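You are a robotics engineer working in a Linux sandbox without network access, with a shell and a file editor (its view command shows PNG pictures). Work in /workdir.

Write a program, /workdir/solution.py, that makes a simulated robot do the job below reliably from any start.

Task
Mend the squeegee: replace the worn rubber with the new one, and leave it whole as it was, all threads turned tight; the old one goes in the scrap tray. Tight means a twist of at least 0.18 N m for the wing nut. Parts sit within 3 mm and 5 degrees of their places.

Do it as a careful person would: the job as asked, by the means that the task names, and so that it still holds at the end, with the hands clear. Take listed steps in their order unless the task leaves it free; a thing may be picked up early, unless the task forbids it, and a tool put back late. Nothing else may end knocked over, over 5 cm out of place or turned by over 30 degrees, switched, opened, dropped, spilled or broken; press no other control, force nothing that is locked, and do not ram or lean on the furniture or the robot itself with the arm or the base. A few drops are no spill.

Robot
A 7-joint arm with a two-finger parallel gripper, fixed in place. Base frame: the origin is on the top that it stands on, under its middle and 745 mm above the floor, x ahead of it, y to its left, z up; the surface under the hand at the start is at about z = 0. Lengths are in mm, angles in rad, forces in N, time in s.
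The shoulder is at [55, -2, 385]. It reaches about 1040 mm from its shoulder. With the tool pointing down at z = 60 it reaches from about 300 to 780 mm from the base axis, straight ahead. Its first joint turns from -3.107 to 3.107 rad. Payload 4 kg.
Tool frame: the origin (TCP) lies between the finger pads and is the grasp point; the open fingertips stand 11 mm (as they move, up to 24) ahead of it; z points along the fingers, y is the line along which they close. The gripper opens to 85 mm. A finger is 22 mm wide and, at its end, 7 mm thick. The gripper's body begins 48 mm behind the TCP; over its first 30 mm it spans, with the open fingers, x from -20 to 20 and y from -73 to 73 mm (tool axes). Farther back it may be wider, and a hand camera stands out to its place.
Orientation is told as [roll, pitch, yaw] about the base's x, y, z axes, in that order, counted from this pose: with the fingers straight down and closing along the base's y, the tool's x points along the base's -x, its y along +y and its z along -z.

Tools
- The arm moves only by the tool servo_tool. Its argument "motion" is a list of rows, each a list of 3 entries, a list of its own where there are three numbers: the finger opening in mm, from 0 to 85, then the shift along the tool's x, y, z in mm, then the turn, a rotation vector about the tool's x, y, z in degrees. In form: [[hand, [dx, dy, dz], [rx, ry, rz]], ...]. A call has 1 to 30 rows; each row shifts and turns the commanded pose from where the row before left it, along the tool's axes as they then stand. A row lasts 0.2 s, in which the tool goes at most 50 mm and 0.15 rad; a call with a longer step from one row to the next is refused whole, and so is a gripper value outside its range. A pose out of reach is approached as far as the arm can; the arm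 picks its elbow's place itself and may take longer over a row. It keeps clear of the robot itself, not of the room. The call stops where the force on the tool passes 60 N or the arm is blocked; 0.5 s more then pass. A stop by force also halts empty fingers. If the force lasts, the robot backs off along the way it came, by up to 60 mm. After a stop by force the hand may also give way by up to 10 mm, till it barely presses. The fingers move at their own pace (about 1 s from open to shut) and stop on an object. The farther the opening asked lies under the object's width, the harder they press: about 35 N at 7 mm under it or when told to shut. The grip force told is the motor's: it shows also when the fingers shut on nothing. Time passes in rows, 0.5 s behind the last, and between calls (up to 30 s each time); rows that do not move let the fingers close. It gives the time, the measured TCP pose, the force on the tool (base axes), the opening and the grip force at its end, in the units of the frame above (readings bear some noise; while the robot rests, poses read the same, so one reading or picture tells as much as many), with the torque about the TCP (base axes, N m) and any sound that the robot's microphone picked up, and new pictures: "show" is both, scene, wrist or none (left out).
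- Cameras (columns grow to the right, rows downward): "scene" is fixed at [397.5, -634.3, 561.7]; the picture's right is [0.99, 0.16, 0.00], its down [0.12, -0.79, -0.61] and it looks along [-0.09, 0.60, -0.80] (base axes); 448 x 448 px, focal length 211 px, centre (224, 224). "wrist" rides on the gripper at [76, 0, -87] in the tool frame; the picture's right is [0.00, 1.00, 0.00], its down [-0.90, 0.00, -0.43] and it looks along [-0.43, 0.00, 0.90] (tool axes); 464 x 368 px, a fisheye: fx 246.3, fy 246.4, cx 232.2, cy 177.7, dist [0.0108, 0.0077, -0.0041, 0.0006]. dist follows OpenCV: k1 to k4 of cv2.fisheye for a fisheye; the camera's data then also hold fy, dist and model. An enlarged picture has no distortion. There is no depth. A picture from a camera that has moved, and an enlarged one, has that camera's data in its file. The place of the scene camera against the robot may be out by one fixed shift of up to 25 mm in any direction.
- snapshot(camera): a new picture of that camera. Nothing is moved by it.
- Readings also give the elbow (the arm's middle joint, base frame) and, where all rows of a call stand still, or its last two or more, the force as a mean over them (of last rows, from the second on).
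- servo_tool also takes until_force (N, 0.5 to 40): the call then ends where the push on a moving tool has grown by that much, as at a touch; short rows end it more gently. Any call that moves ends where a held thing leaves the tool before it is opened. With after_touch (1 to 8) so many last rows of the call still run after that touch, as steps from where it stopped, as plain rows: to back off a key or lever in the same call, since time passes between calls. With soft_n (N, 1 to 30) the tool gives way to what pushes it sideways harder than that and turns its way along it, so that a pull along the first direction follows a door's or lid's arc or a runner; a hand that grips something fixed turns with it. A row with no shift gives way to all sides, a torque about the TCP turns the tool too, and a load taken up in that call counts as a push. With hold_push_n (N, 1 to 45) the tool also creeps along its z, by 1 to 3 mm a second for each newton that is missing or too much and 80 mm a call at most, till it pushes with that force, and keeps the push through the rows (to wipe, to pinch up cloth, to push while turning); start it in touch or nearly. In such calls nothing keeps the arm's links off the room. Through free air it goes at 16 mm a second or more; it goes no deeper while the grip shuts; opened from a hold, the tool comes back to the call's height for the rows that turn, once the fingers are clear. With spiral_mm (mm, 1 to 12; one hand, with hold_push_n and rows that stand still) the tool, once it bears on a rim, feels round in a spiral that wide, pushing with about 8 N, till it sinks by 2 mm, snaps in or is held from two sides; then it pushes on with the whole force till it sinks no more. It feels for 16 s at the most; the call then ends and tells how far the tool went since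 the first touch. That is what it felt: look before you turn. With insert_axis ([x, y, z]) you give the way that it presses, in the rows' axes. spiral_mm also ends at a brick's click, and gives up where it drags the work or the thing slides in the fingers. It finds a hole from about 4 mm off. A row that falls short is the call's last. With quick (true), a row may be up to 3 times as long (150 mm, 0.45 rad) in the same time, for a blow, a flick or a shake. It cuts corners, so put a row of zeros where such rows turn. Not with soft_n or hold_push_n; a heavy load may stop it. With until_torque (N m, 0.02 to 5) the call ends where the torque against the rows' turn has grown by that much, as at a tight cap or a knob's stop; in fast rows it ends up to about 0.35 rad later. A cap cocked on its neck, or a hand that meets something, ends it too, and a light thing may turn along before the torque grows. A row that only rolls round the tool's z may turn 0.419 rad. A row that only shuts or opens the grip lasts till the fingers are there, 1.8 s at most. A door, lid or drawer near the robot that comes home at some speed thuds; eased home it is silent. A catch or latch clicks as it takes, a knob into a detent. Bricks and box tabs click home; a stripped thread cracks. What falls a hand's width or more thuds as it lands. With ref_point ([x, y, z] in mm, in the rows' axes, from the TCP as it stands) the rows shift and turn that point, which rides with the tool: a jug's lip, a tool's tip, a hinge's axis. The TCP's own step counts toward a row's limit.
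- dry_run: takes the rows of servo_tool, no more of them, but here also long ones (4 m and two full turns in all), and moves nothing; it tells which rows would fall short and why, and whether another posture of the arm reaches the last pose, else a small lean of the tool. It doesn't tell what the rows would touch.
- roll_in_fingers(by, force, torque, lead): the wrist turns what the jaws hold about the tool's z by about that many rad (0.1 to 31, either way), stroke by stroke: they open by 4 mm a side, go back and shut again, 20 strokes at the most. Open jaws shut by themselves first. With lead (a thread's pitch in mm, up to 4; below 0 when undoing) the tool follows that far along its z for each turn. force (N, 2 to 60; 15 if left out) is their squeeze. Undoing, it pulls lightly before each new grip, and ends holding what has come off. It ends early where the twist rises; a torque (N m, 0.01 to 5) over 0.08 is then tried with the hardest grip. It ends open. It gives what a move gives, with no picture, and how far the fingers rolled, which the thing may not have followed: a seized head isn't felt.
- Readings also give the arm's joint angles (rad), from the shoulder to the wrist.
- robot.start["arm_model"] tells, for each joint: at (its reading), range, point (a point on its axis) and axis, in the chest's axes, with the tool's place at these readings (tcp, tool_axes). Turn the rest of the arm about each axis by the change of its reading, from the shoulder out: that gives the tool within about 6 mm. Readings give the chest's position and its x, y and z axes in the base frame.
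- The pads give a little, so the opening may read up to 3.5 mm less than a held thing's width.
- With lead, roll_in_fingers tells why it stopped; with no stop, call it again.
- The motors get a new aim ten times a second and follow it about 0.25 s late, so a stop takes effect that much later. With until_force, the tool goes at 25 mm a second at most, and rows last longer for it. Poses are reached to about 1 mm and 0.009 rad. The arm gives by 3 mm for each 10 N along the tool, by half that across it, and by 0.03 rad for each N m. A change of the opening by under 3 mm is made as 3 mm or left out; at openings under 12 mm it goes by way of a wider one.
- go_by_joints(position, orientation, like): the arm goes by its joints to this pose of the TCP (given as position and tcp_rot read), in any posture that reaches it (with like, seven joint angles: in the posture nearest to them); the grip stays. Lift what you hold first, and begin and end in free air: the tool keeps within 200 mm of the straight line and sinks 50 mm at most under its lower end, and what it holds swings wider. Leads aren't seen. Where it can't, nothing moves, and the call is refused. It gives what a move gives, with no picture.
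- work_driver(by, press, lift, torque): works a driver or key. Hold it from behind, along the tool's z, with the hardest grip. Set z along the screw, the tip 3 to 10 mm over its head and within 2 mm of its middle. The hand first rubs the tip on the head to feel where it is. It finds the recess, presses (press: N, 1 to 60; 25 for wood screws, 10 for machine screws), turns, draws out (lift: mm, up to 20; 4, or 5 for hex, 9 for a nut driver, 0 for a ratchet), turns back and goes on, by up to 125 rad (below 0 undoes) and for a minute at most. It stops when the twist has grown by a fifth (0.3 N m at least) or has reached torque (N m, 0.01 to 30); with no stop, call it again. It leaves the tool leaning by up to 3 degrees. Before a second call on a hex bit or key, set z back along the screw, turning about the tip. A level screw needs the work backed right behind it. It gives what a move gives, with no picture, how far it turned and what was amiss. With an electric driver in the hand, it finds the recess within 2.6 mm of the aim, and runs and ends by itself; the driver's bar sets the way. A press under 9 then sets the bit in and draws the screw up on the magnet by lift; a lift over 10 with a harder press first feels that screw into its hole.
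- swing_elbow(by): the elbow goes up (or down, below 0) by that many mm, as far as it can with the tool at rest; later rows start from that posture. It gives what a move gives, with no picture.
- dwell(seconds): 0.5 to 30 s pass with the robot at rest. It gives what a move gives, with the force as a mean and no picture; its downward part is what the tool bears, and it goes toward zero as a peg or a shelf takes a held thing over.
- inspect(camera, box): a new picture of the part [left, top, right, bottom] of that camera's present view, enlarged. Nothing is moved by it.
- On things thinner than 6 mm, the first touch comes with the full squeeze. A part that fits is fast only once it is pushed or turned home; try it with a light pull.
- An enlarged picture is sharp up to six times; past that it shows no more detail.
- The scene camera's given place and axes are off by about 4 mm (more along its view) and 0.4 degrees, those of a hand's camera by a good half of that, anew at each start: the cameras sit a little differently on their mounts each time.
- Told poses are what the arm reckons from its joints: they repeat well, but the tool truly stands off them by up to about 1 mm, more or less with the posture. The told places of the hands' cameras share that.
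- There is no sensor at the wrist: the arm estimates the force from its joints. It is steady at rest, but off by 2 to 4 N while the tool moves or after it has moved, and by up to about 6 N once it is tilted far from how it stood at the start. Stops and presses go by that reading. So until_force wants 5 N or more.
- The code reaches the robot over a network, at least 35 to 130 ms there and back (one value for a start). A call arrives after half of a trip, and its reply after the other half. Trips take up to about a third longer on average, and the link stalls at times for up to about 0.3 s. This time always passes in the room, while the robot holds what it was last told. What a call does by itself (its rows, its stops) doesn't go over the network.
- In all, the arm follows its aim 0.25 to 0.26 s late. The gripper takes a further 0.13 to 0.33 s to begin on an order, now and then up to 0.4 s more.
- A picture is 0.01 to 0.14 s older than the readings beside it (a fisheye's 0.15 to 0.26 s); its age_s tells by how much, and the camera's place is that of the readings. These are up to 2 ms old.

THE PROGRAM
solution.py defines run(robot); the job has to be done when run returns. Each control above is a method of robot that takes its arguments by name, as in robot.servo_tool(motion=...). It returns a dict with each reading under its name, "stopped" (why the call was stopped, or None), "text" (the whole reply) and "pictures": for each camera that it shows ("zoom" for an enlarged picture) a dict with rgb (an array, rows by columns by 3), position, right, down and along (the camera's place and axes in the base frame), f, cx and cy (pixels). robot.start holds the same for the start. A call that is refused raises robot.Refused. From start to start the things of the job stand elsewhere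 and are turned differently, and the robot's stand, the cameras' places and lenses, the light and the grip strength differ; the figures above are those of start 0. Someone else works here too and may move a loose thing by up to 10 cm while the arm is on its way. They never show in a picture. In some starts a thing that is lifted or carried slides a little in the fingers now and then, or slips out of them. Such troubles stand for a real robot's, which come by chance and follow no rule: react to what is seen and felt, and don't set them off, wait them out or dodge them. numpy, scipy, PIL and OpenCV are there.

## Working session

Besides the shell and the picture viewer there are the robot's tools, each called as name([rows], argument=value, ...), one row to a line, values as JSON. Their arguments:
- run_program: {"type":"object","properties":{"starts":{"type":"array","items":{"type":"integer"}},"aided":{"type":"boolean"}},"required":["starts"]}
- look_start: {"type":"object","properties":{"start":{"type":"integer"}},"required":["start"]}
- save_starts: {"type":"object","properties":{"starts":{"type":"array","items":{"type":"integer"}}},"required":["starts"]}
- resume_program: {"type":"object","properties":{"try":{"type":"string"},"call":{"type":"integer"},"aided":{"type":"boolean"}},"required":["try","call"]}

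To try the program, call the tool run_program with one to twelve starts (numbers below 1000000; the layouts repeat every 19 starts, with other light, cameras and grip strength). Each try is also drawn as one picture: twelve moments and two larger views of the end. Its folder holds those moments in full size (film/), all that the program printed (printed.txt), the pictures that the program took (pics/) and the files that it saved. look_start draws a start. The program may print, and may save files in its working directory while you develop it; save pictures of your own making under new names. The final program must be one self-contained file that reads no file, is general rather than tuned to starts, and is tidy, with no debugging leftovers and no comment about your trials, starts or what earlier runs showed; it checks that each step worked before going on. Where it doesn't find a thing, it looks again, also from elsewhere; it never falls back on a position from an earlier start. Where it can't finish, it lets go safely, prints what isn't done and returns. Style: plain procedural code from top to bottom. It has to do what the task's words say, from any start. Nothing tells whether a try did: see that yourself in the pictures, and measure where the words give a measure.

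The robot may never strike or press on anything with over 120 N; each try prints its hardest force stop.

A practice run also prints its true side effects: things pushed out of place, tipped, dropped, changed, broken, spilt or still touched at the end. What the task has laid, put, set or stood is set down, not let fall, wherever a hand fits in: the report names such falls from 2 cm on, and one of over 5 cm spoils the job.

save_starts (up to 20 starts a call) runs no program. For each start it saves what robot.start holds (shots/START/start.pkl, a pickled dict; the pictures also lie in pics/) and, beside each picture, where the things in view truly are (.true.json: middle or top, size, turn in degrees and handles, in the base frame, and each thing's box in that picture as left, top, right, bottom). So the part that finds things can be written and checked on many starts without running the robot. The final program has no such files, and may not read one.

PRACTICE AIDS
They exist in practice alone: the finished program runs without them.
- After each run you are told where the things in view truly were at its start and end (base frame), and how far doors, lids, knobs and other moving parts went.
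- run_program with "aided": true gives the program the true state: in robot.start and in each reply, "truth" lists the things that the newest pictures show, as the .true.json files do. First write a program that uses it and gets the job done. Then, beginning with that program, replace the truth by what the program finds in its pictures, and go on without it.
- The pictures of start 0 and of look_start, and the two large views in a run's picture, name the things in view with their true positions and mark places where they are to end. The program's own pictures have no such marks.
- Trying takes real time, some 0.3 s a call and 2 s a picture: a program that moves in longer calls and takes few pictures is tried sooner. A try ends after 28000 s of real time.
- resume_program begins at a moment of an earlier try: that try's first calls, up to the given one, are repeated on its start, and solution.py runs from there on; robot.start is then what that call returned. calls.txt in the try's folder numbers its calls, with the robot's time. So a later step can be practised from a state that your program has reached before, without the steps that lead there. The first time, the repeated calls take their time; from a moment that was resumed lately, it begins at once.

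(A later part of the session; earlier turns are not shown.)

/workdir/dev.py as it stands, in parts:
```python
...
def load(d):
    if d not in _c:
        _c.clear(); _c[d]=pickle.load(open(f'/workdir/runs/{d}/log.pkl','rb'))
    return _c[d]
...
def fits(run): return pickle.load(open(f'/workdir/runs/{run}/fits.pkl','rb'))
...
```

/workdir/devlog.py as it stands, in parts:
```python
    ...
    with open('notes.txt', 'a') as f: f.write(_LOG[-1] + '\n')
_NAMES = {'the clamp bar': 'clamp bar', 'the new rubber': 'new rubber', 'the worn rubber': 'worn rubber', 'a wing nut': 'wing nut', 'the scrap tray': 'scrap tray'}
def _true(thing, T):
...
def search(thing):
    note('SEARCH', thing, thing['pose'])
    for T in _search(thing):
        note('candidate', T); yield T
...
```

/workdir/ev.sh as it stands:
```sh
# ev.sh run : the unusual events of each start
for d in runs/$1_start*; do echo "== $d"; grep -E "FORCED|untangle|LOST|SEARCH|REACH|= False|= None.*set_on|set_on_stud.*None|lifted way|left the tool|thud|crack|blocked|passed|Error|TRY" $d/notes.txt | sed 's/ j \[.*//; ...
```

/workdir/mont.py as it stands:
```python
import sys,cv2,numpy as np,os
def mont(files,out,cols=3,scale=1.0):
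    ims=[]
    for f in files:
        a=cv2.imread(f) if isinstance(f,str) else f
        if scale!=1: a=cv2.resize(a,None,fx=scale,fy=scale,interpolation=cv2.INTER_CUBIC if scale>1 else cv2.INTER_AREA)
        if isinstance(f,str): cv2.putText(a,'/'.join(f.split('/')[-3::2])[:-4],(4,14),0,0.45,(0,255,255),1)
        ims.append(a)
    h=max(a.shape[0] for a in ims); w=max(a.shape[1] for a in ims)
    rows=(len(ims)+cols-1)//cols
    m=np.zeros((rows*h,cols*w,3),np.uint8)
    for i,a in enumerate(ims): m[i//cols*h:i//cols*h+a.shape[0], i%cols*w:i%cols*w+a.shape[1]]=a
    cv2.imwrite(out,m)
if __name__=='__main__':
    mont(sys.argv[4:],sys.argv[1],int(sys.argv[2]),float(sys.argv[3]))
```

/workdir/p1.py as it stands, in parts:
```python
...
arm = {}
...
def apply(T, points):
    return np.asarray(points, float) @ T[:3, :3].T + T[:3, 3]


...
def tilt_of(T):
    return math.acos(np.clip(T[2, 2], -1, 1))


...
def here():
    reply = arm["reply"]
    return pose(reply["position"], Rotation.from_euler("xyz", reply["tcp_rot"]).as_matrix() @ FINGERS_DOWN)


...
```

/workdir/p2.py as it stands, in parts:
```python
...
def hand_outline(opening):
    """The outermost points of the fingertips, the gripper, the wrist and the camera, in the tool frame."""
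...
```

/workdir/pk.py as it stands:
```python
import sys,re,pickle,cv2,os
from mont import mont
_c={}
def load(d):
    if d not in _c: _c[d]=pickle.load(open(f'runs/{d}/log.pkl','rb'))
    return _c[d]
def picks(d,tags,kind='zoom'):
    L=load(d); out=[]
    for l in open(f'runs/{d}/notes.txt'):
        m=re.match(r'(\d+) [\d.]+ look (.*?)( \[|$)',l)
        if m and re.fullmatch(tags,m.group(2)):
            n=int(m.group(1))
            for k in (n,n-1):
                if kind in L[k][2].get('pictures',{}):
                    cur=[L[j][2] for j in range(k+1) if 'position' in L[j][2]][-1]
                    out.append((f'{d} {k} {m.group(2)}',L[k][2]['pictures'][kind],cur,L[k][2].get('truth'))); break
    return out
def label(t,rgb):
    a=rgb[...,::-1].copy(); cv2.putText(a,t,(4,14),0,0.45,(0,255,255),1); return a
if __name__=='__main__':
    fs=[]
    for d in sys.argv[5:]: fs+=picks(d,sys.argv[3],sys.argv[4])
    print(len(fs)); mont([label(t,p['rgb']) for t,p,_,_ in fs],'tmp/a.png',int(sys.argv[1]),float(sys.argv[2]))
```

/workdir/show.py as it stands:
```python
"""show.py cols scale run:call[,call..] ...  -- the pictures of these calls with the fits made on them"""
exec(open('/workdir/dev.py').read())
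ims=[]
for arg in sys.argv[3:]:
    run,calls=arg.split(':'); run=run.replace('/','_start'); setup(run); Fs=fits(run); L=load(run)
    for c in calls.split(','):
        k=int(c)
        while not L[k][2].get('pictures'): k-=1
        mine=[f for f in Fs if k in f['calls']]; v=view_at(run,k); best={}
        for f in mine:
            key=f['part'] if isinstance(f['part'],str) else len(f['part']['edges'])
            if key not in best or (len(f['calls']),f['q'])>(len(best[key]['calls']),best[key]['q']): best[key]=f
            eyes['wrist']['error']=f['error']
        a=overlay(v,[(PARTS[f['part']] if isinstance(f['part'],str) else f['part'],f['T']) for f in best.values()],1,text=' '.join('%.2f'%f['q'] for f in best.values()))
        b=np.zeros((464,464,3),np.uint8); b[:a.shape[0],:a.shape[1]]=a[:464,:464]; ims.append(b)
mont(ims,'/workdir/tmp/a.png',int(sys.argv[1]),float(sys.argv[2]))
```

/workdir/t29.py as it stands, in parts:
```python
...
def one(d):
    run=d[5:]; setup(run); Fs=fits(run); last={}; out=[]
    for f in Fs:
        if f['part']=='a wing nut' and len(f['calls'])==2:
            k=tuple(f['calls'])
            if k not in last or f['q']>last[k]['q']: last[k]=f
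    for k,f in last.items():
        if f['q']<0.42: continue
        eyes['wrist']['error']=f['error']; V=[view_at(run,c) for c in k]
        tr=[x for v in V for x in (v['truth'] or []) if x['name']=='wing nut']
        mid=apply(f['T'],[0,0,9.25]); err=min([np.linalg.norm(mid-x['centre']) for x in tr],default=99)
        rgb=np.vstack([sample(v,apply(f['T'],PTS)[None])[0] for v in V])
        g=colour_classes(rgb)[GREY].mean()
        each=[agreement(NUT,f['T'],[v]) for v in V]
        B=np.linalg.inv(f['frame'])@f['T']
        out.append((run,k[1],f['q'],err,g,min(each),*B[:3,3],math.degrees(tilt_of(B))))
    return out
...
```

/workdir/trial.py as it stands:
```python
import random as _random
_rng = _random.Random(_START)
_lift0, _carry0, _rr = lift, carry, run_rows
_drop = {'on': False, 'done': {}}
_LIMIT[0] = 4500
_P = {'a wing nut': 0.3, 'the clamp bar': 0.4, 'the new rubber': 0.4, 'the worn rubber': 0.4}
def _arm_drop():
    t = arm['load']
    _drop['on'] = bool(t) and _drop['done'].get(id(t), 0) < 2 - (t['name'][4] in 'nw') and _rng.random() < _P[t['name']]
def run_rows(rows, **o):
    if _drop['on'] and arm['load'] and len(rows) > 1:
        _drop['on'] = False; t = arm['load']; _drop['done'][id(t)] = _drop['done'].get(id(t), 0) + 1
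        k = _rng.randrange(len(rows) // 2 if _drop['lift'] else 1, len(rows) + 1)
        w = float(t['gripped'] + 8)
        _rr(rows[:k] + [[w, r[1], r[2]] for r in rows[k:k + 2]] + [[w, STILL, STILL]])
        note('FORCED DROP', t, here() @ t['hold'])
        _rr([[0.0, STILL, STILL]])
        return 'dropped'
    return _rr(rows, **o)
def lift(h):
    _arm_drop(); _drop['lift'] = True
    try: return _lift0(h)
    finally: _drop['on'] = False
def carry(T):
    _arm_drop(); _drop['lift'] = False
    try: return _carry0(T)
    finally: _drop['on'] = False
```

```bash
cd /workdir && python3 show.py 3 0.9 017/579:278,281,284,287,1066,1882; for s in 571 573 575 577 581; do echo == $s; grep -E "FORCED|SEARCH|take .*False|> rake|untangle|left the tool|passed|blocked" runs/017_start$s/notes.txt | sed 's/ j \[.*//; s/a wing nut/nut/g; s/the new rubber/new/; s/the worn rubber/old/; s/the clamp bar/bar/; s/  */ /g; s/ F \[.*\] Tz [-0-9.]*//' | cut -c1-130 | head -22; done
```

```text
== 571
114 222 FORCED DROP nut <-61.0 0.6 65.3 y-56.8 t0.2>
302 628 FORCED DROP nut <136.8 -75.7 64.5 y-83.0 t0.2>
333 672 take nut = False ([-4.6, -0.18, 35.8] lean 0.2 roll 1.63 p [589.0, 150.5, 80.8] w 14.1
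339 679 SEARCH nut <126.5 -56.7 0.1 y102.7 t0.0>
409 770 FORCED DROP bar <64.3 -140.4 59.2 y0.4 t0.1>
483 880 FORCED DROP new <-281.3 104.3 52.0 y0.9 t1.3>
565 1010 SEARCH nut <43.7 -105.4 0.0 y-120.4 t0.0>
590 1050 take nut = False ([-0.77, 21.36, 9.99] lean 1.6 roll 0.83 p [513.4, 153.3, 68.7] w 42.9
618 1090 take nut = False ([-0.07, 21.72, 11.99] lean 1.5 roll 0.0 p [536.4, 132.8, 68.7] w 42.9
646 1130 take nut = False ([-3.21, 20.03, 16.55] lean 1.31 roll -1.03 p [514.6, 109.1, 70.1] w 42.9
674 1168 take nut = False ([1.13, 22.61, 15.68] lean 1.3 roll -0.43 p [516.9, 126.5, 72.4] w 43.3
700 1201 STOP row 1: the held thing left the tool () p [507.1, 133.2, 33.7] w 0.0
702 1205 take nut = False ([0.17, 21.56, 12.92] lean 1.5 roll -0.38 p [510.1, 129.0, 77.9] w 42.9
730 1243 take nut = False ([0.66, 22.54, 14.15] lean 1.39 roll -0.78 p [502.6, 123.8, 72.9] w 42.9
752 1276 take nut = False ([0.44, 22.75, 13.09] lean 1.5 roll -0.79 p [500.4, 129.7, 73.3] w 43.7
792 1332 take nut = False ([-0.03, 19.33, 6.25] lean 1.5 roll -0.46 p [463.8, 77.7, 46.5] w 15.9
804 1342 take nut = False ([-0.03, 19.33, 6.25] lean 1.5 roll -0.41 p [468.7, 80.9, 48.2] w 15.9
816 1353 take nut = False ([-0.03, 19.33, 6.25] lean 1.5 roll -0.34 p [472.5, 82.0, 49.4] w 15.9
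835 1385 untangle = True p [462.4, 64.9, 280.0] w 3.7
846 1414 untangle = True p [463.0, 66.1, 280.3] w 18.1
1029 1769 SEARCH nut <153.4 -154.3 -0.0 y-72.8 t0.0>
== 573
269 564 FORCED DROP nut <88.8 0.7 64.6 y-106.2 t0.1>
403 766 FORCED DROP new <-144.4 -256.1 58.6 y-173.5 t0.2>
477 887 FORCED DROP bar <100.0 -174.0 59.2 y0.0 t0.1>
510 935 FORCED DROP bar <101.2 -201.7 59.4 y6.2 t0.0>
661 1196 STOP row 6: the held thing left the tool () p [561.1, -240.4, 76.4] w 0.0
676 1217 FORCED DROP nut <24.4 -41.6 59.5 y-112.6 t0.3>
726 1283 STOP row 6: the held thing left the tool () p [485.0, -175.9, 96.3] w 0.0
746 1305 SEARCH nut <23.3 -41.0 0.0 y-120.4 t0.0>
782 1373 untangle = True p [462.5, -285.4, 280.1] w 84.8
797 1391 SEARCH nut <87.0 -126.0 0.0 y-27.0 t0.0>
822 1430 take nut = False ([3.73, 19.58, 16.47] lean 1.3 roll -0.67 p [565.8, -282.4, 69.1] w 42.9
850 1472 take nut = False ([3.76, 19.97, 17.82] lean 1.2 roll -1.46 p [544.9, -277.0, 69.2] w 42.9
878 1516 take nut = False ([4.14, 21.48, 18.22] lean 1.21 roll -2.07 p [536.2, -262.2, 68.5] w 43.5
912 1568 take nut = False ([3.62, 21.42, 17.75] lean 1.21 roll -2.56 p [552.6, -232.5, 67.7] w 42.9
940 1613 take nut = False ([3.9, 19.6, 16.27] lean 1.3 roll 2.87 p [566.7, -214.9, 68.4] w 42.9
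== 575
274 574 FORCED DROP nut <89.7 -0.7 64.5 y-65.7 t0.2>
408 782 FORCED DROP new <-154.8 64.3 70.6 y-81.5 t13.7>
482 908 FORCED DROP bar <96.3 -173.6 59.9 y0.2 t0.5>
535 983 FORCED DROP nut <45.1 -104.5 51.7 y-90.1 t0.4>
641 1179 FORCED DROP nut <9.0 -15.5 59.9 y-61.6 t0.4>
== 577
268 568 FORCED DROP nut <88.8 -0.1 64.5 y-116.6 t0.0>
289 592 SEARCH nut <88.8 -0.1 33.0 y-116.6 t0.0>
434 762 take nut = False ([-0.44, 37.06, -0.57] lean 1.9 roll -0.43 p [621.8, -300.3, 88.4] w 42.9
474 825 SEARCH nut <168.0 -129.0 0.0 y90.0 t0.0>
523 895 SEARCH nut <114.0 -168.0 0.0 y90.1 t0.0>
548 934 take nut = False ([3.28, 17.72, 7.0] lean 1.5 roll 0.53 p [591.3, -404.9, 69.1] w 43.6
594 1002 SEARCH nut <201.0 -120.0 0.0 y89.9 t0.0>
619 1042 take nut = False ([-0.65, 23.94, 10.09] lean 1.81 roll 0.36 p [677.0, -351.3, 73.1] w 42.9
683 1131 FORCED DROP bar <0.1 -0.4 58.6 y0.0 t0.1>
711 1171 FORCED DROP bar <39.8 -92.8 58.0 y-0.1 t0.3>
776 1260 FORCED DROP old <-1.4 1.3 59.7 y-0.1 t0.1>
995 1644 FORCED DROP nut <53.3 -66.8 58.8 y-137.4 t0.3>
== 581
125 220 FORCED DROP nut <31.9 -92.0 64.8 y-147.2 t0.2>
146 243 SEARCH nut <31.8 -92.0 0.0 y-147.1 t0.0>
195 313 SEARCH nut <45.0 -135.0 0.0 y-43.6 t0.0>
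220 353 take nut = False ([-0.63, 21.63, 6.66] lean 1.8 roll -0.28 p [431.8, 430.6, 71.8] w 42.7
248 391 take nut = False ([3.66, 19.8, 16.72] lean 1.31 roll -0.59 p [439.6, 406.7, 69.1] w 43.2
276 432 take nut = False ([4.06, 20.38, 17.41] lean 1.21 roll -1.29 p [428.8, 385.9, 68.9] w 43.7
304 477 take nut = False ([-3.89, 19.71, 15.79] lean 1.3 roll -2.41 p [407.8, 386.7, 69.3] w 42.7
330 516 STOP row 1: the held thing left the tool () p [426.1, 398.6, 27.7] w 0.0
332 520 take nut = False ([-4.31, 20.31, 12.86] lean 1.5 roll -1.89 p [429.0, 395.1, 71.8] w 42.7
360 563 take nut = False ([3.9, 19.6, 18.5] lean 1.21 roll -1.24 p [438.9, 404.4, 68.4] w 42.7
388 606 take nut = False ([3.42, 20.62, 17.74] lean 1.2 roll -1.85 p [419.4, 397.1, 68.0] w 42.7
533 933 FORCED DROP nut <122.5 -52.5 64.4 y-133.4 t0.2>
554 953 SEARCH nut <122.3 -52.8 0.0 y-133.8 t0.0>
611 1042 FORCED DROP bar <26.8 -52.4 59.0 y0.0 t0.1>
644 1083 FORCED DROP old <-0.8 -0.6 65.5 y0.1 t9.2>
725 1210 take nut = False ([3.24, 20.13, 16.27] lean 1.31 roll 3.32 p [398.6, 407.0, 68.9] w 43.7
728 1230 untangle = True p [435.3, 359.3, 279.7] w 43.7
756 1269 take nut = False ([4.76, 21.07, 13.45] lean 1.5 roll 2.21 p [396.5, 427.6, 68.1] w 43.2
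784 1308 take nut = False ([4.1, 20.39, 17.95] lean 1.21 roll 1.13 p [401.5, 448.8, 70.3] w 42.7
812 1345 take nut = False ([1.47, 22.18, 14.28] lean 1.4 roll 0.7 p [425.6, 449.2, 72.6] w 42.7
873 1432 FORCED DROP new <-150.4 -89.6 51.5 y-13.8 t0.1>
1046 1730 FORCED DROP nut <11.8 -29.5 61.1 y-151.8 t0.3>
```

View /workdir/tmp/a.png

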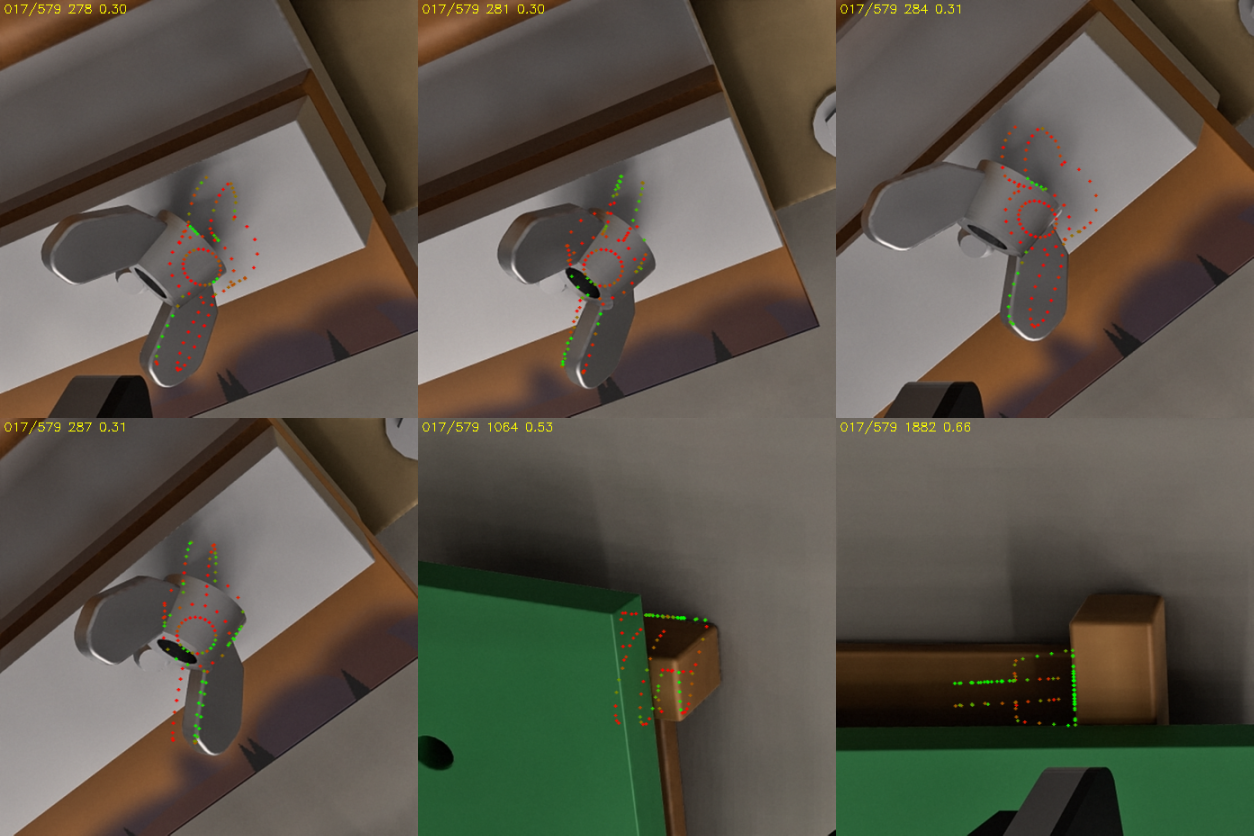

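```bash
cd /workdir && cat > t30.py <<'E'
exec(open('/workdir/dev.py').read())
import glob,re
# every attempt on a lying nut: geometry against the truth, and the outcome
for f in sorted(glob.glob('runs/01[%s]_start*/notes.txt'%sys.argv[1])):
    run=f.split('/')[1]; lines=[l for l in open(f) if ' take a wing nut' in l]
    L=None
    for l in lines:
        m=re.search(r'= (\w+) \(\[(.*?)\] lean (\S+)',l)
        if not m or float(m[3])<1.0 or run=='017_start579': continue
        k=int(l.split()[0])
        if L is None: L=load(run); Fs=fits(run)
        ks=[j for j in range(k,k-7,-1) if L[j][0]=='servo_tool' and len(L[j][1]['motion'])==1 and L[j][1]['motion'][0][0]==0]
        if not ks: continue
        j=ks[0]; op=L[j-1][1]['motion'][-1][0]
        if op not in(43,48): continue
        fs=[x for x in Fs if x['part']=='a wing nut' and max(x['calls'])<j]; c=max(max(x['calls']) for x in fs); ft=max([x for x in fs if max(x['calls'])==c],key=lambda x:x['q'])
        arm['reply']=L[j-1][2]; T=here(); N=ft['T']
        tr=[x for i in range(c-3,j) for x in L[i][2].get('truth') or [] if x['name']=='wing nut']
        mid=apply(N,[0,0,9.25]); e=min((mid-x['centre'] for x in tr),key=np.linalg.norm) if tr else np.zeros(3)*np.nan
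        P=apply(np.linalg.inv(T)@N,[[16.8,0,11.9],[16.2,0,16.5],[-16.8,0,11.9],[-16.2,0,16.5]])
        low=apply(T,hand_outline(op))[:,2].min()
        print(run[2]+run[9:],j,m[1][0],'op',int(op),'w %.1f'%L[j][2]['grip_width'],'tilt %.0f'%math.degrees(tilt_of(N)),'lean %.2f'%(math.pi-tilt_of(T)),'yt %.2f'%T[2,1],'low %.1f'%low,'x',P[:,0].round(0),'y %.1f'%P[:,1].mean(),'dep',(23-P[:,2]).round(0),'Nz %.1f'%N[2,3],'ez %.1f'%e[2],'dz %.1f'%(L[j][2]['position'][2]-T[2,3]))
E
python3 t30.py 7 | cut -c1-190; echo; python3 t30.py 34 | cut -c1-190 | grep "op 43"
```

```text
7571 588 F op 43 w 0.0 tilt 114 lean 0.40 yt -0.01 low 0.2 x [1. 5. 1. 5.] y -0.1 dep [2. 2. 2. 2.] Nz 10.6 ez 1.8 dz 4.5
7571 616 F op 43 w 0.0 tilt 114 lean 0.46 yt -0.02 low 0.5 x [2. 6. 2. 6.] y -0.3 dep [1. 1. 1. 1.] Nz 9.8 ez 1.1 dz 0.8
7571 644 F op 43 w 0.0 tilt 98 lean 0.41 yt 0.05 low 0.2 x [1. 5. 1. 5.] y 0.1 dep [-0.  1.  7.  8.] Nz 9.3 ez 2.0 dz 0.3
7571 672 F op 43 w 0.0 tilt 98 lean 0.43 yt -0.13 low 1.0 x [2. 7. 2. 7.] y 1.2 dep [1. 2. 2. 3.] Nz 9.9 ez 2.6 dz 2.5
7571 700 F op 43 w 0.0 tilt 98 lean 0.26 yt -0.14 low 0.9 x [1. 5. 1. 5.] y 0.1 dep [1. 2. 2. 3.] Nz 9.6 ez 2.3 dz 5.2
7571 728 F op 43 w 0.0 tilt 99 lean 0.35 yt -0.16 low 0.5 x [2. 6. 2. 6.] y 0.7 dep [-0.  0. -0.  1.] Nz 8.2 ez 0.8 dz 3.0
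7571 750 F op 43 w 0.0 tilt 97 lean 0.26 yt -0.15 low 1.4 x [0. 5. 0. 5.] y 0.6 dep [-0.  0. -1. -1.] Nz 7.5 ez 0.4 dz 3.7
7571 772 T op 43 w 34.4 tilt 118 lean 0.55 yt 0.01 low 2.1 x [ 7. 12.  7. 12.] y -0.2 dep [4. 4. 3. 3.] Nz 12.1 ez 2.8 dz -0.3
7573 769 T op 48 w 18.9 tilt 99 lean 0.00 yt 0.00 low 2.0 x [ 16.  14. -15. -16.] y 3.7 dep [4. 3. 9. 8.] Nz 8.7 ez 1.3 dz 1.2
7573 820 F op 43 w 12.8 tilt 99 lean 0.42 yt -0.01 low 0.2 x [1. 5. 1. 5.] y 0.7 dep [ 3.  4. -2. -1.] Nz 5.8 ez -1.6 dz 2.8
7573 848 F op 43 w 11.5 tilt 96 lean 0.48 yt -0.02 low 0.8 x [3. 7. 3. 7.] y 1.4 dep [ 3.  5. -3. -1.] Nz 5.8 ez -1.2 dz 3.5
7573 876 F op 43 w 9.9 tilt 98 lean 0.50 yt 0.00 low 1.4 x [2. 6. 2. 6.] y 0.1 dep [ 3.  5. -3. -1.] Nz 6.9 ez -0.4 dz 1.6
7573 910 F op 43 w 9.9 tilt 99 lean 0.52 yt -0.01 low 1.3 x [1. 6. 2. 6.] y -0.4 dep [ 4.  5. -2. -0.] Nz 7.8 ez 0.4 dz 3.8
7573 938 F op 43 w 12.0 tilt 100 lean 0.44 yt 0.00 low 0.4 x [-1.  4.  0.  5.] y 0.3 dep [6. 8. 0. 1.] Nz 9.2 ez 1.6 dz 6.2
7573 966 T op 43 w 34.4 tilt 115 lean 0.30 yt -0.01 low 0.9 x [-0.  4. -0.  4.] y 1.0 dep [3. 3. 4. 3.] Nz 11.5 ez 2.7 dz 0.4
7577 454 T op 43 w 34.3 tilt 118 lean 0.15 yt 0.01 low 1.1 x [1. 5. 1. 4.] y -0.1 dep [7. 4. 6. 3.] Nz 13.7 ez 4.3 dz 0.0
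7577 497 T op 43 w 34.3 tilt 112 lean 0.05 yt -0.00 low 1.0 x [-1.  3. -2.  3.] y -1.1 dep [ 2.  1.  1. -0.] Nz 6.7 ez -1.7 dz 1.4
7577 546 F op 43 w 14.1 tilt 98 lean 0.21 yt 0.05 low 0.5 x [ 6. 11.  6. 11.] y 0.3 dep [8. 8. 3. 3.] Nz 8.7 ez 1.5 dz 5.7
7577 574 T op 43 w 34.3 tilt 116 lean 0.04 yt 0.03 low 1.7 x [-2.  2. -1.  4.] y -0.3 dep [ 1. -1.  5.  3.] Nz 9.8 ez 0.7 dz -0.1
7577 617 F op 43 w 0.0 tilt 100 lean 0.16 yt 0.14 low 2.1 x [-4.  1. -4.  1.] y -0.2 dep [-0. -1.  0. -1.] Nz 7.4 ez -0.2 dz 8.0
7577 645 T op 43 w 34.3 tilt 99 lean 0.16 yt 0.16 low 0.9 x [-2.  3. -2.  3.] y -0.5 dep [1. 0. 1. 0.] Nz 7.2 ez -0.3 dz 0.4
7581 169 T op 48 w 18.7 tilt 99 lean 0.00 yt 0.00 low 1.3 x [ 15.  12. -13. -15.] y 2.4 dep [ 4.  4. 10.  9.] Nz 8.5 ez 1.1 dz 2.2
7581 218 F op 43 w 10.1 tilt 118 lean 0.26 yt 0.12 low 0.9 x [-0.  4.  1.  5.] y -0.6 dep [-0. -1.  3.  2.] Nz 12.3 ez 3.0 dz 0.2
7581 246 F op 43 w 12.5 tilt 99 lean 0.43 yt -0.01 low 0.6 x [0. 5. 1. 5.] y 0.5 dep [ 4.  6. -1. -0.] Nz 7.4 ez 0.0 dz 1.8
7581 274 F op 43 w 0.0 tilt 97 lean 0.48 yt -0.03 low 1.1 x [3. 8. 3. 7.] y 2.0 dep [ 3.  4. -3. -1.] Nz 5.9 ez -1.3 dz 3.3
7581 302 F op 43 w 12.0 tilt 99 lean 0.43 yt 0.03 low 0.8 x [1. 6. 2. 6.] y -0.5 dep [-0.  1.  5.  6.] Nz 8.7 ez 1.3 dz 4.7
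7581 330 F op 43 w 0.0 tilt 98 lean 0.22 yt 0.05 low 0.5 x [0. 5. 0. 5.] y -0.9 dep [-0.  0.  6.  6.] Nz 7.4 ez 0.1 dz 2.0
7581 358 F op 43 w 10.1 tilt 97 lean 0.49 yt -0.02 low 0.8 x [2. 6. 2. 6.] y 1.9 dep [ 3.  4. -3. -1.] Nz 5.6 ez -1.5 dz 3.1
7581 386 F op 43 w 12.5 tilt 98 lean 0.51 yt -0.01 low 0.5 x [2. 6. 2. 6.] y -0.3 dep [ 4.  6. -2.  0.] Nz 7.1 ez -0.3 dz 2.1
7581 577 T op 43 w 34.3 tilt 99 lean 0.23 yt 0.00 low 1.9 x [ 7. 12.  7. 12.] y 0.4 dep [8. 8. 2. 2.] Nz 8.4 ez 1.0 dz 0.2
7581 723 F op 43 w 12.7 tilt 99 lean 0.41 yt -0.01 low 0.4 x [-1.  4. -1.  3.] y -0.6 dep [7. 8. 0. 1.] Nz 9.6 ez nan dz 2.7
7581 754 F op 43 w 14.4 tilt 99 lean 0.22 yt -0.02 low 1.8 x [-1.  3. -1.  3.] y 1.4 dep [ 6.  6. -0. -0.] Nz 8.4 ez nan dz 2.4
7581 782 F op 43 w 11.5 tilt 96 lean 0.46 yt -0.04 low 0.9 x [2. 6. 2. 6.] y 0.5 dep [ 4.  6. -2.  0.] Nz 7.6 ez nan dz 3.5
7581 810 F op 43 w 0.0 tilt 99 lean 0.33 yt -0.13 low 0.4 x [1. 6. 2. 6.] y 1.4 dep [1. 2. 1. 2.] Nz 8.6 ez nan dz 5.1
7581 838 T op 43 w 34.3 tilt 99 lean 0.41 yt -0.00 low 1.8 x [ 5. 10.  5. 10.] y 0.0 dep [7. 8. 3. 4.] Nz 9.0 ez nan dz 0.2

3114 188 T op 43 w 34.6 tilt 115 lean 0.19 yt 0.01 low 1.3 x [-1.  4. -1.  4.] y -0.4 dep [2. 1. 2. 1.] Nz 10.0 ez 1.1 dz 0.7
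3114 238 T op 43 w 34.6 tilt 114 lean 0.11 yt -0.03 low 0.5 x [ 0.  5. -0.  4.] y 1.0 dep [3. 2. 4. 2.] Nz 9.4 ez 0.7 dz 0.3
3114 287 T op 43 w 34.6 tilt 115 lean 0.11 yt -0.01 low 0.8 x [-0.  4. -1.  4.] y 0.7 dep [4. 3. 4. 3.] Nz 10.4 ez 1.5 dz 0.1
3114 748 T op 43 w 34.6 tilt 94 lean 0.17 yt -0.17 low 0.5 x [-1.  4. -1.  4.] y 0.7 dep [3. 3. 3. 2.] Nz 8.1 ez 1.4 dz 0.2
3114 913 T op 43 w 34.6 tilt 115 lean 0.41 yt 0.01 low 31.4 x [-0.  5.  0.  5.] y -0.2 dep [3. 2. 3. 3.] Nz 42.7 ez 0.8 dz 1.0
3114 1047 T op 43 w 34.6 tilt 115 lean 0.20 yt -0.01 low 1.8 x [ 0.  4. -0.  4.] y 0.3 dep [3. 2. 3. 2.] Nz 10.9 ez 2.0 dz 0.0
3115 1133 T op 43 w 34.3 tilt 115 lean 0.10 yt 0.02 low 1.6 x [ 0.  4. -0.  4.] y 0.1 dep [2. 1. 2. 1.] Nz 9.4 ez 0.6 dz 0.1
3116 439 T op 43 w 34.4 tilt 115 lean 0.20 yt -0.00 low 0.6 x [-0.  4. -0.  4.] y 0.6 dep [2. 1. 3. 2.] Nz 9.3 ez 0.4 dz 0.5
3117 216 T op 43 w 34.4 tilt 115 lean 0.09 yt 0.01 low 1.4 x [-0.  4. -0.  4.] y 0.3 dep [3. 2. 3. 2.] Nz 9.9 ez 1.0 dz 0.0
3123 694 T op 43 w 34.4 tilt 115 lean 0.10 yt 0.02 low -0.1 x [ 0.  4. -0.  4.] y -0.8 dep [4. 3. 4. 2.] Nz 9.5 ez 0.6 dz 0.9
3123 737 T op 43 w 34.4 tilt 115 lean 0.11 yt -0.00 low 1.1 x [0. 4. 0. 5.] y -0.5 dep [4. 3. 4. 2.] Nz 10.4 ez 1.5 dz 0.6
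3132 1000 T op 43 w 34.4 tilt 115 lean 0.10 yt 0.03 low 0.2 x [-1.  4. -0.  4.] y -0.2 dep [4. 2. 3. 2.] Nz 9.2 ez 0.4 dz 1.1
3132 1043 T op 43 w 34.4 tilt 97 lean 0.17 yt 0.17 low -0.1 x [-0.  4. -0.  4.] y -1.3 dep [1. 1. 1. 0.] Nz 5.9 ez -1.2 dz 0.3
3132 1178 T op 43 w 34.4 tilt 115 lean 0.10 yt 0.01 low 0.6 x [1. 5. 1. 5.] y -0.1 dep [4. 2. 4. 2.] Nz 9.5 ez 0.6 dz 0.4
3132 1227 T op 43 w 34.4 tilt 115 lean 0.10 yt -0.01 low 0.6 x [0. 5. 1. 5.] y 0.9 dep [5. 3. 5. 3.] Nz 10.4 ez 1.4 dz 0.9
3132 1264 T op 43 w 34.4 tilt 97 lean 0.18 yt 0.17 low -0.2 x [1. 5. 1. 5.] y -1.5 dep [ 1.  0.  0. -0.] Nz 5.4 ez -1.6 dz 0.2
3220 164 T op 43 w 34.4 tilt 115 lean 0.09 yt 0.01 low 1.7 x [1. 5. 1. 5.] y 0.0 dep [2. 1. 3. 1.] Nz 9.4 ez 0.5 dz 0.0
3220 207 T op 43 w 34.4 tilt 115 lean 0.11 yt -0.03 low 0.6 x [-0.  4. -0.  4.] y 0.5 dep [3. 2. 3. 2.] Nz 9.7 ez 0.8 dz 0.5
3220 253 T op 43 w 34.4 tilt 100 lean 0.15 yt -0.04 low 0.8 x [-0.  5.  0.  5.] y 0.2 dep [4. 3. 4. 4.] Nz 8.0 ez 0.4 dz 0.3
4114 1039 T op 43 w 34.6 tilt 115 lean 0.50 yt -0.02 low 0.9 x [ 7. 12.  7. 12.] y 0.3 dep [3. 3. 3. 4.] Nz 10.0 ez 1.2 dz -0.1
4116 164 F op 43 w 0.0 tilt 114 lean 0.50 yt 0.09 low 1.3 x [ 8. 13.  7. 12.] y 0.0 dep [-3. -3. -0.  0.] Nz 7.8 ez -1.0 dz 3.3
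4116 192 T op 43 w 34.4 tilt 96 lean 0.20 yt 0.08 low -0.3 x [ 8. 12.  7. 12.] y -0.6 dep [-2. -1.  5.  6.] Nz 4.7 ez -2.3 dz 0.7
4116 246 T op 43 w 34.4 tilt 97 lean 0.40 yt -0.00 low 0.3 x [ 8. 12.  8. 13.] y 2.0 dep [6. 7. 0. 1.] Nz 4.4 ez -2.7 dz 0.9
4117 217 T op 43 w 34.4 tilt 97 lean 0.20 yt 0.04 low 0.5 x [4. 9. 4. 8.] y 0.5 dep [1. 2. 8. 8.] Nz 7.9 ez 0.7 dz 0.6
4117 785 T op 43 w 34.4 tilt 102 lean 0.24 yt -0.03 low 0.6 x [ 7. 12.  8. 12.] y 0.1 dep [9. 9. 1. 1.] Nz 8.4 ez 0.5 dz 0.8
4122 284 T op 43 w 34.5 tilt 100 lean 0.23 yt 0.00 low 1.7 x [ 7. 12.  8. 12.] y 0.3 dep [3. 3. 8. 8.] Nz 8.7 ez 1.2 dz 0.1
4122 349 T op 43 w 34.5 tilt 96 lean 0.39 yt -0.00 low 1.1 x [ 8. 12.  8. 12.] y -0.8 dep [0. 2. 6. 7.] Nz 5.6 ez -1.4 dz 0.4
4122 809 T op 43 w 34.5 tilt 115 lean 0.49 yt 0.00 low 0.2 x [3. 8. 4. 9.] y -0.8 dep [3. 4. 3. 3.] Nz 10.4 ez 1.6 dz 1.2
4122 1005 F op 43 w 0.0 tilt 114 lean 0.50 yt -0.02 low 0.6 x [-0.  4. -0.  5.] y -1.3 dep [-1. -0. -1. -1.] Nz 9.5 ez 0.7 dz 1.9
4122 1082 T op 43 w 34.5 tilt 116 lean 0.51 yt -0.05 low 0.4 x [ 8. 12.  8. 12.] y -0.7 dep [ 2.  2. -0. -0.] Nz 8.3 ez -0.7 dz 1.3
4123 1057 F op 43 w 0.0 tilt 99 lean 0.46 yt 0.18 low 1.4 x [ 5. 10.  5. 10.] y -1.0 dep [-1.  1. -1.  1.] Nz 9.1 ez 1.6 dz 2.1
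4123 1079 F op 43 w 0.0 tilt 99 lean 0.38 yt 0.18 low 0.6 x [4. 9. 5. 9.] y -0.7 dep [1. 1. 0. 1.] Nz 9.2 ez 1.7 dz 3.5
4123 1101 F op 43 w 0.0 tilt 99 lean 0.29 yt 0.18 low 0.9 x [ 8. 12.  8. 13.] y 0.3 dep [1. 2. 1. 1.] Nz 8.7 ez 1.2 dz 5.2
4123 1124 F op 43 w 0.0 tilt 99 lean 0.29 yt 0.18 low 4.2 x [ 7. 12.  7. 12.] y -0.7 dep [-2. -2. -2. -2.] Nz 8.8 ez 1.4 dz 2.4
4123 1168 T op 43 w 13.2 tilt 99 lean 0.29 yt 0.18 low 1.6 x [ 7. 11.  7. 11.] y 0.2 dep [1. 1. 0. 1.] Nz 9.2 ez 1.7 dz 1.0
4132 212 T op 43 w 34.4 tilt 94 lean 0.20 yt -0.03 low 0.4 x [ 8. 13.  8. 13.] y -1.2 dep [ 6.  6. -2. -1.] Nz 3.7 ez -2.9 dz 0.7
4132 315 T op 43 w 11.5 tilt 115 lean 0.31 yt -0.01 low 0.8 x [6. 9. 5. 9.] y -0.0 dep [ 1. -2.  1. -2.] Nz 11.0 ez 2.2 dz 6.1
4132 409 T op 43 w 34.4 tilt 99 lean 0.24 yt -0.00 low 1.2 x [ 7. 12.  7. 12.] y -0.6 dep [9. 9. 3. 3.] Nz 8.6 ez 1.1 dz 0.4
```

```bash
cd /workdir && ls && wc -l p1.py p2.py p3.py devlog.py && cat p1.py
```

```text
__pycache__
aided.py
dev.py
devlog.py
ed.py
ev.py
ev.sh
geo.py
hist.py
lib0.py
mk.sh
mont.py
motion.py
nt.sh
old
p1.py
p2.py
p3.py
pics
pk.py
runs
shots
show.py
solution.py
start0
t1.py
t10.py
t11.py
t12.py
t13.py
t14.py
t15.py
t16.py
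t17.py
t18.py
t19.py
t2.py
t20.py
t21.py
t22.py
t23.py
t24.py
t25.py
t26.py
t27.py
t28.py
t29.py
t3.py
t30.py
t4.py
t5.py
t6.py
t7.py
t8.py
t9.py
tmp
tr.py
trial.py
x1.py
  193 p1.py
  393 p2.py
  784 p3.py
  106 devlog.py
 1476 total
"""Mends the squeegee: takes off the wing nuts, the clamp bar and the worn rubber, and builds it up with the new rubber."""
import contextlib
import itertools
import math

import cv2
import numpy as np
from scipy.optimize import least_squares
from scipy.spatial import ConvexHull
from scipy.spatial.transform import Rotation

UP = np.array([0.0, 0.0, 1.0])
FINGERS_DOWN = np.diag([-1.0, 1.0, -1.0])
STILL = [0.0, 0.0, 0.0]
arm = {}


def first(items):
    return items[0]


def wrap(angle):
    return (angle + math.pi) % (2 * math.pi) - math.pi


def rot(vector):
    return Rotation.from_rotvec(vector).as_matrix()


def rotvec(R):
    return Rotation.from_matrix(R).as_rotvec()


def pose(p, R):
    T = np.eye(4)
    T[:3, :3], T[:3, 3] = R, p
    return T


def shift(x, y, z):
    return pose([x, y, z], np.eye(3))


def turn(x, y, z):
    return pose(STILL, rot([x, y, z]))


def twist(x):
    return pose(x[:3], rot(x[3:]))


def untwist(T):
    return np.r_[T[:3, 3], rotvec(T[:3, :3])]


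def flat(p, yaw):
    return pose(p, rot(yaw * UP))


def upright(p, yaw):
    """Tool pose with the fingers straight down."""
    return pose(p, rot(yaw * UP) @ FINGERS_DOWN)


def raised(T, dz):
    return shift(0, 0, dz) @ T


def apply(T, points):
    return np.asarray(points, float) @ T[:3, :3].T + T[:3, 3]


def yaw_of(T):
    return math.atan2(T[1, 0], T[0, 0])


def tilt_of(T):
    return math.acos(np.clip(T[2, 2], -1, 1))


def near(A, B, distance, angle):
    return np.linalg.norm(A[:3, 3] - B[:3, 3]) < distance and np.linalg.norm(rotvec(A[:3, :3].T @ B[:3, :3])) < angle


def here():
    reply = arm["reply"]
    return pose(reply["position"], Rotation.from_euler("xyz", reply["tcp_rot"]).as_matrix() @ FINGERS_DOWN)


def tip_length(opening):
    """How far the fingertips stand ahead of the TCP."""
    return float(np.interp(opening, [0, 24, 35, 50, 60, 72, 85], [24.0, 24.0, 23.0, 20.9, 18.9, 15.5, 10.8]))


def lean_and_yaw(T):
    axis = np.cross(-UP, T[:3, 2])
    lean = axis / max(np.linalg.norm(axis), 1e-9) * math.acos(np.clip(-T[2, 2], -1, 1))
    return lean, yaw_of(rot(-lean) @ T[:3, :3] @ FINGERS_DOWN)


def wrist_centre(T):
    return T[:3, 3] - arm["hand_length"] * T[:3, 2] - arm["shoulder"]


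def bearing(T):
    return math.atan2(*wrist_centre(T)[1::-1])


def wrist_roll(T):
    """About the angle that the last joint has at this pose."""
    return wrap(lean_and_yaw(T)[1] - bearing(T) - math.pi)


def facing(p, roll):
    """Tool pose with the fingers straight down and the last joint at about that angle."""
    return upright(p, bearing(upright(p, 0)) + math.pi + roll)


def present_roll():
    joint = arm["reply"]["joint angles"][6]
    return joint + wrap(wrist_roll(here()) - joint)


def begin(robot):
    start = robot.start
    model = start["arm_model"]
    arm.update(robot=robot, reply=start, hand=min(start["grip_width"], 85.0), load=None)
    arm["shoulder"] = np.array([*model["point"][0][:2], model["point"][1][2]]) + start["chest position"]
    arm["hand_length"] = float(np.linalg.norm(np.subtract(model["point"][5], model["tcp"])))


def run_rows(rows, **options):
    """Runs any number of rows; gives the reason of a stop, or None."""
    for i in range(0, len(rows), 30):
        arm["reply"] = arm["robot"].servo_tool(motion=rows[i:i + 30], show="none", **options)
        arm["hand"] = rows[i:i + 30][-1][0]
        if arm["reply"]["stopped"]:
            return arm["reply"]["stopped"]
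    return None


def rows_through(poses, hand):
    """Rows count from the measured pose, which takes out the arm's present error."""
    rows, last = [], here()
    for T in poses:
        step = np.linalg.inv(last) @ T
        along, about = np.round(step[:3, 3], 1), np.round(np.degrees(rotvec(step[:3, :3])), 1)
        rows.append([float(hand), along.tolist(), about.tolist()])
        last = last @ pose(along, rot(np.radians(about)))
    return rows


def line(A, B, step):
    about = rotvec(A[:3, :3].T @ B[:3, :3])
    n = max(1, math.ceil(max(np.linalg.norm(B[:3, 3] - A[:3, 3]) / step, np.linalg.norm(about) / 0.14)))
    return [pose(A[:3, 3] + (B[:3, 3] - A[:3, 3]) * k / n, A[:3, :3] @ rot(about * k / n)) for k in range(1, n + 1)]


def move(T, step=30.0, **options):
    return run_rows(rows_through(line(here(), T, step), arm["hand"]), **options)


def grip(hand):
    run_rows([[float(hand), STILL, STILL]])
    return arm["reply"]["grip_width"]


def roll_rows(angle, rise, hand, pace=0.4):
    """Rows that turn the hand about its own axis, counter-clockwise from above, and draw it back by rise."""
    n = max(1, math.ceil(abs(angle) / pace))
    turns = np.diff(np.round(np.linspace(0, -math.degrees(angle), n + 1), 1))
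    shifts = np.diff(np.round(np.linspace(0, -rise, n + 1), 1))
    return [[float(hand), [0.0, 0.0, round(float(s), 1)], [0.0, 0.0, round(float(t), 1)]] for s, t in zip(shifts, turns)]


def route(A, B, step, bulge):
    """Poses from A to B that go round the arm's base, wider by bulge, and keep the last joint within its range."""
    (lean_a, yaw_a), (lean_b, _) = lean_and_yaw(A), lean_and_yaw(B)
    roll_a, roll_b = present_roll(), wrist_roll(B)
    if abs(roll_b) > 2.95 and abs(roll_b - roll_a) > math.pi:
        roll_b -= math.copysign(2 * math.pi, roll_b)
    spin = wrap(bearing(B) - bearing(A)) + roll_b - roll_a
    a, b, centre = A[:3, 3], B[:3, 3], arm["shoulder"][:2]
    n = max(1, math.ceil(max((1.2 * np.linalg.norm(b - a) + 2 * bulge) / step, (abs(spin) + np.linalg.norm(lean_b - lean_a)) / 0.135)))
    nearest = min(300.0, np.linalg.norm(a[:2] - centre), np.linalg.norm(b[:2] - centre))
    poses = []
    for part in np.arange(1, n + 1) / n:
        p = a + (b - a) * part
        radius = max(np.linalg.norm(p[:2] - centre), 1.0)
        p[:2] = centre + (p[:2] - centre) * (max(radius, nearest) + bulge * min(1.0, 4 * part, 4 * (1 - part))) / radius
        goal = pose(p, rot(lean_a + (lean_b - lean_a) * part) @ upright(STILL, yaw_a + spin * part)[:3, :3])
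        poses += line(poses[-1] if poses else A, goal, 1.1 * step)
    return poses
```

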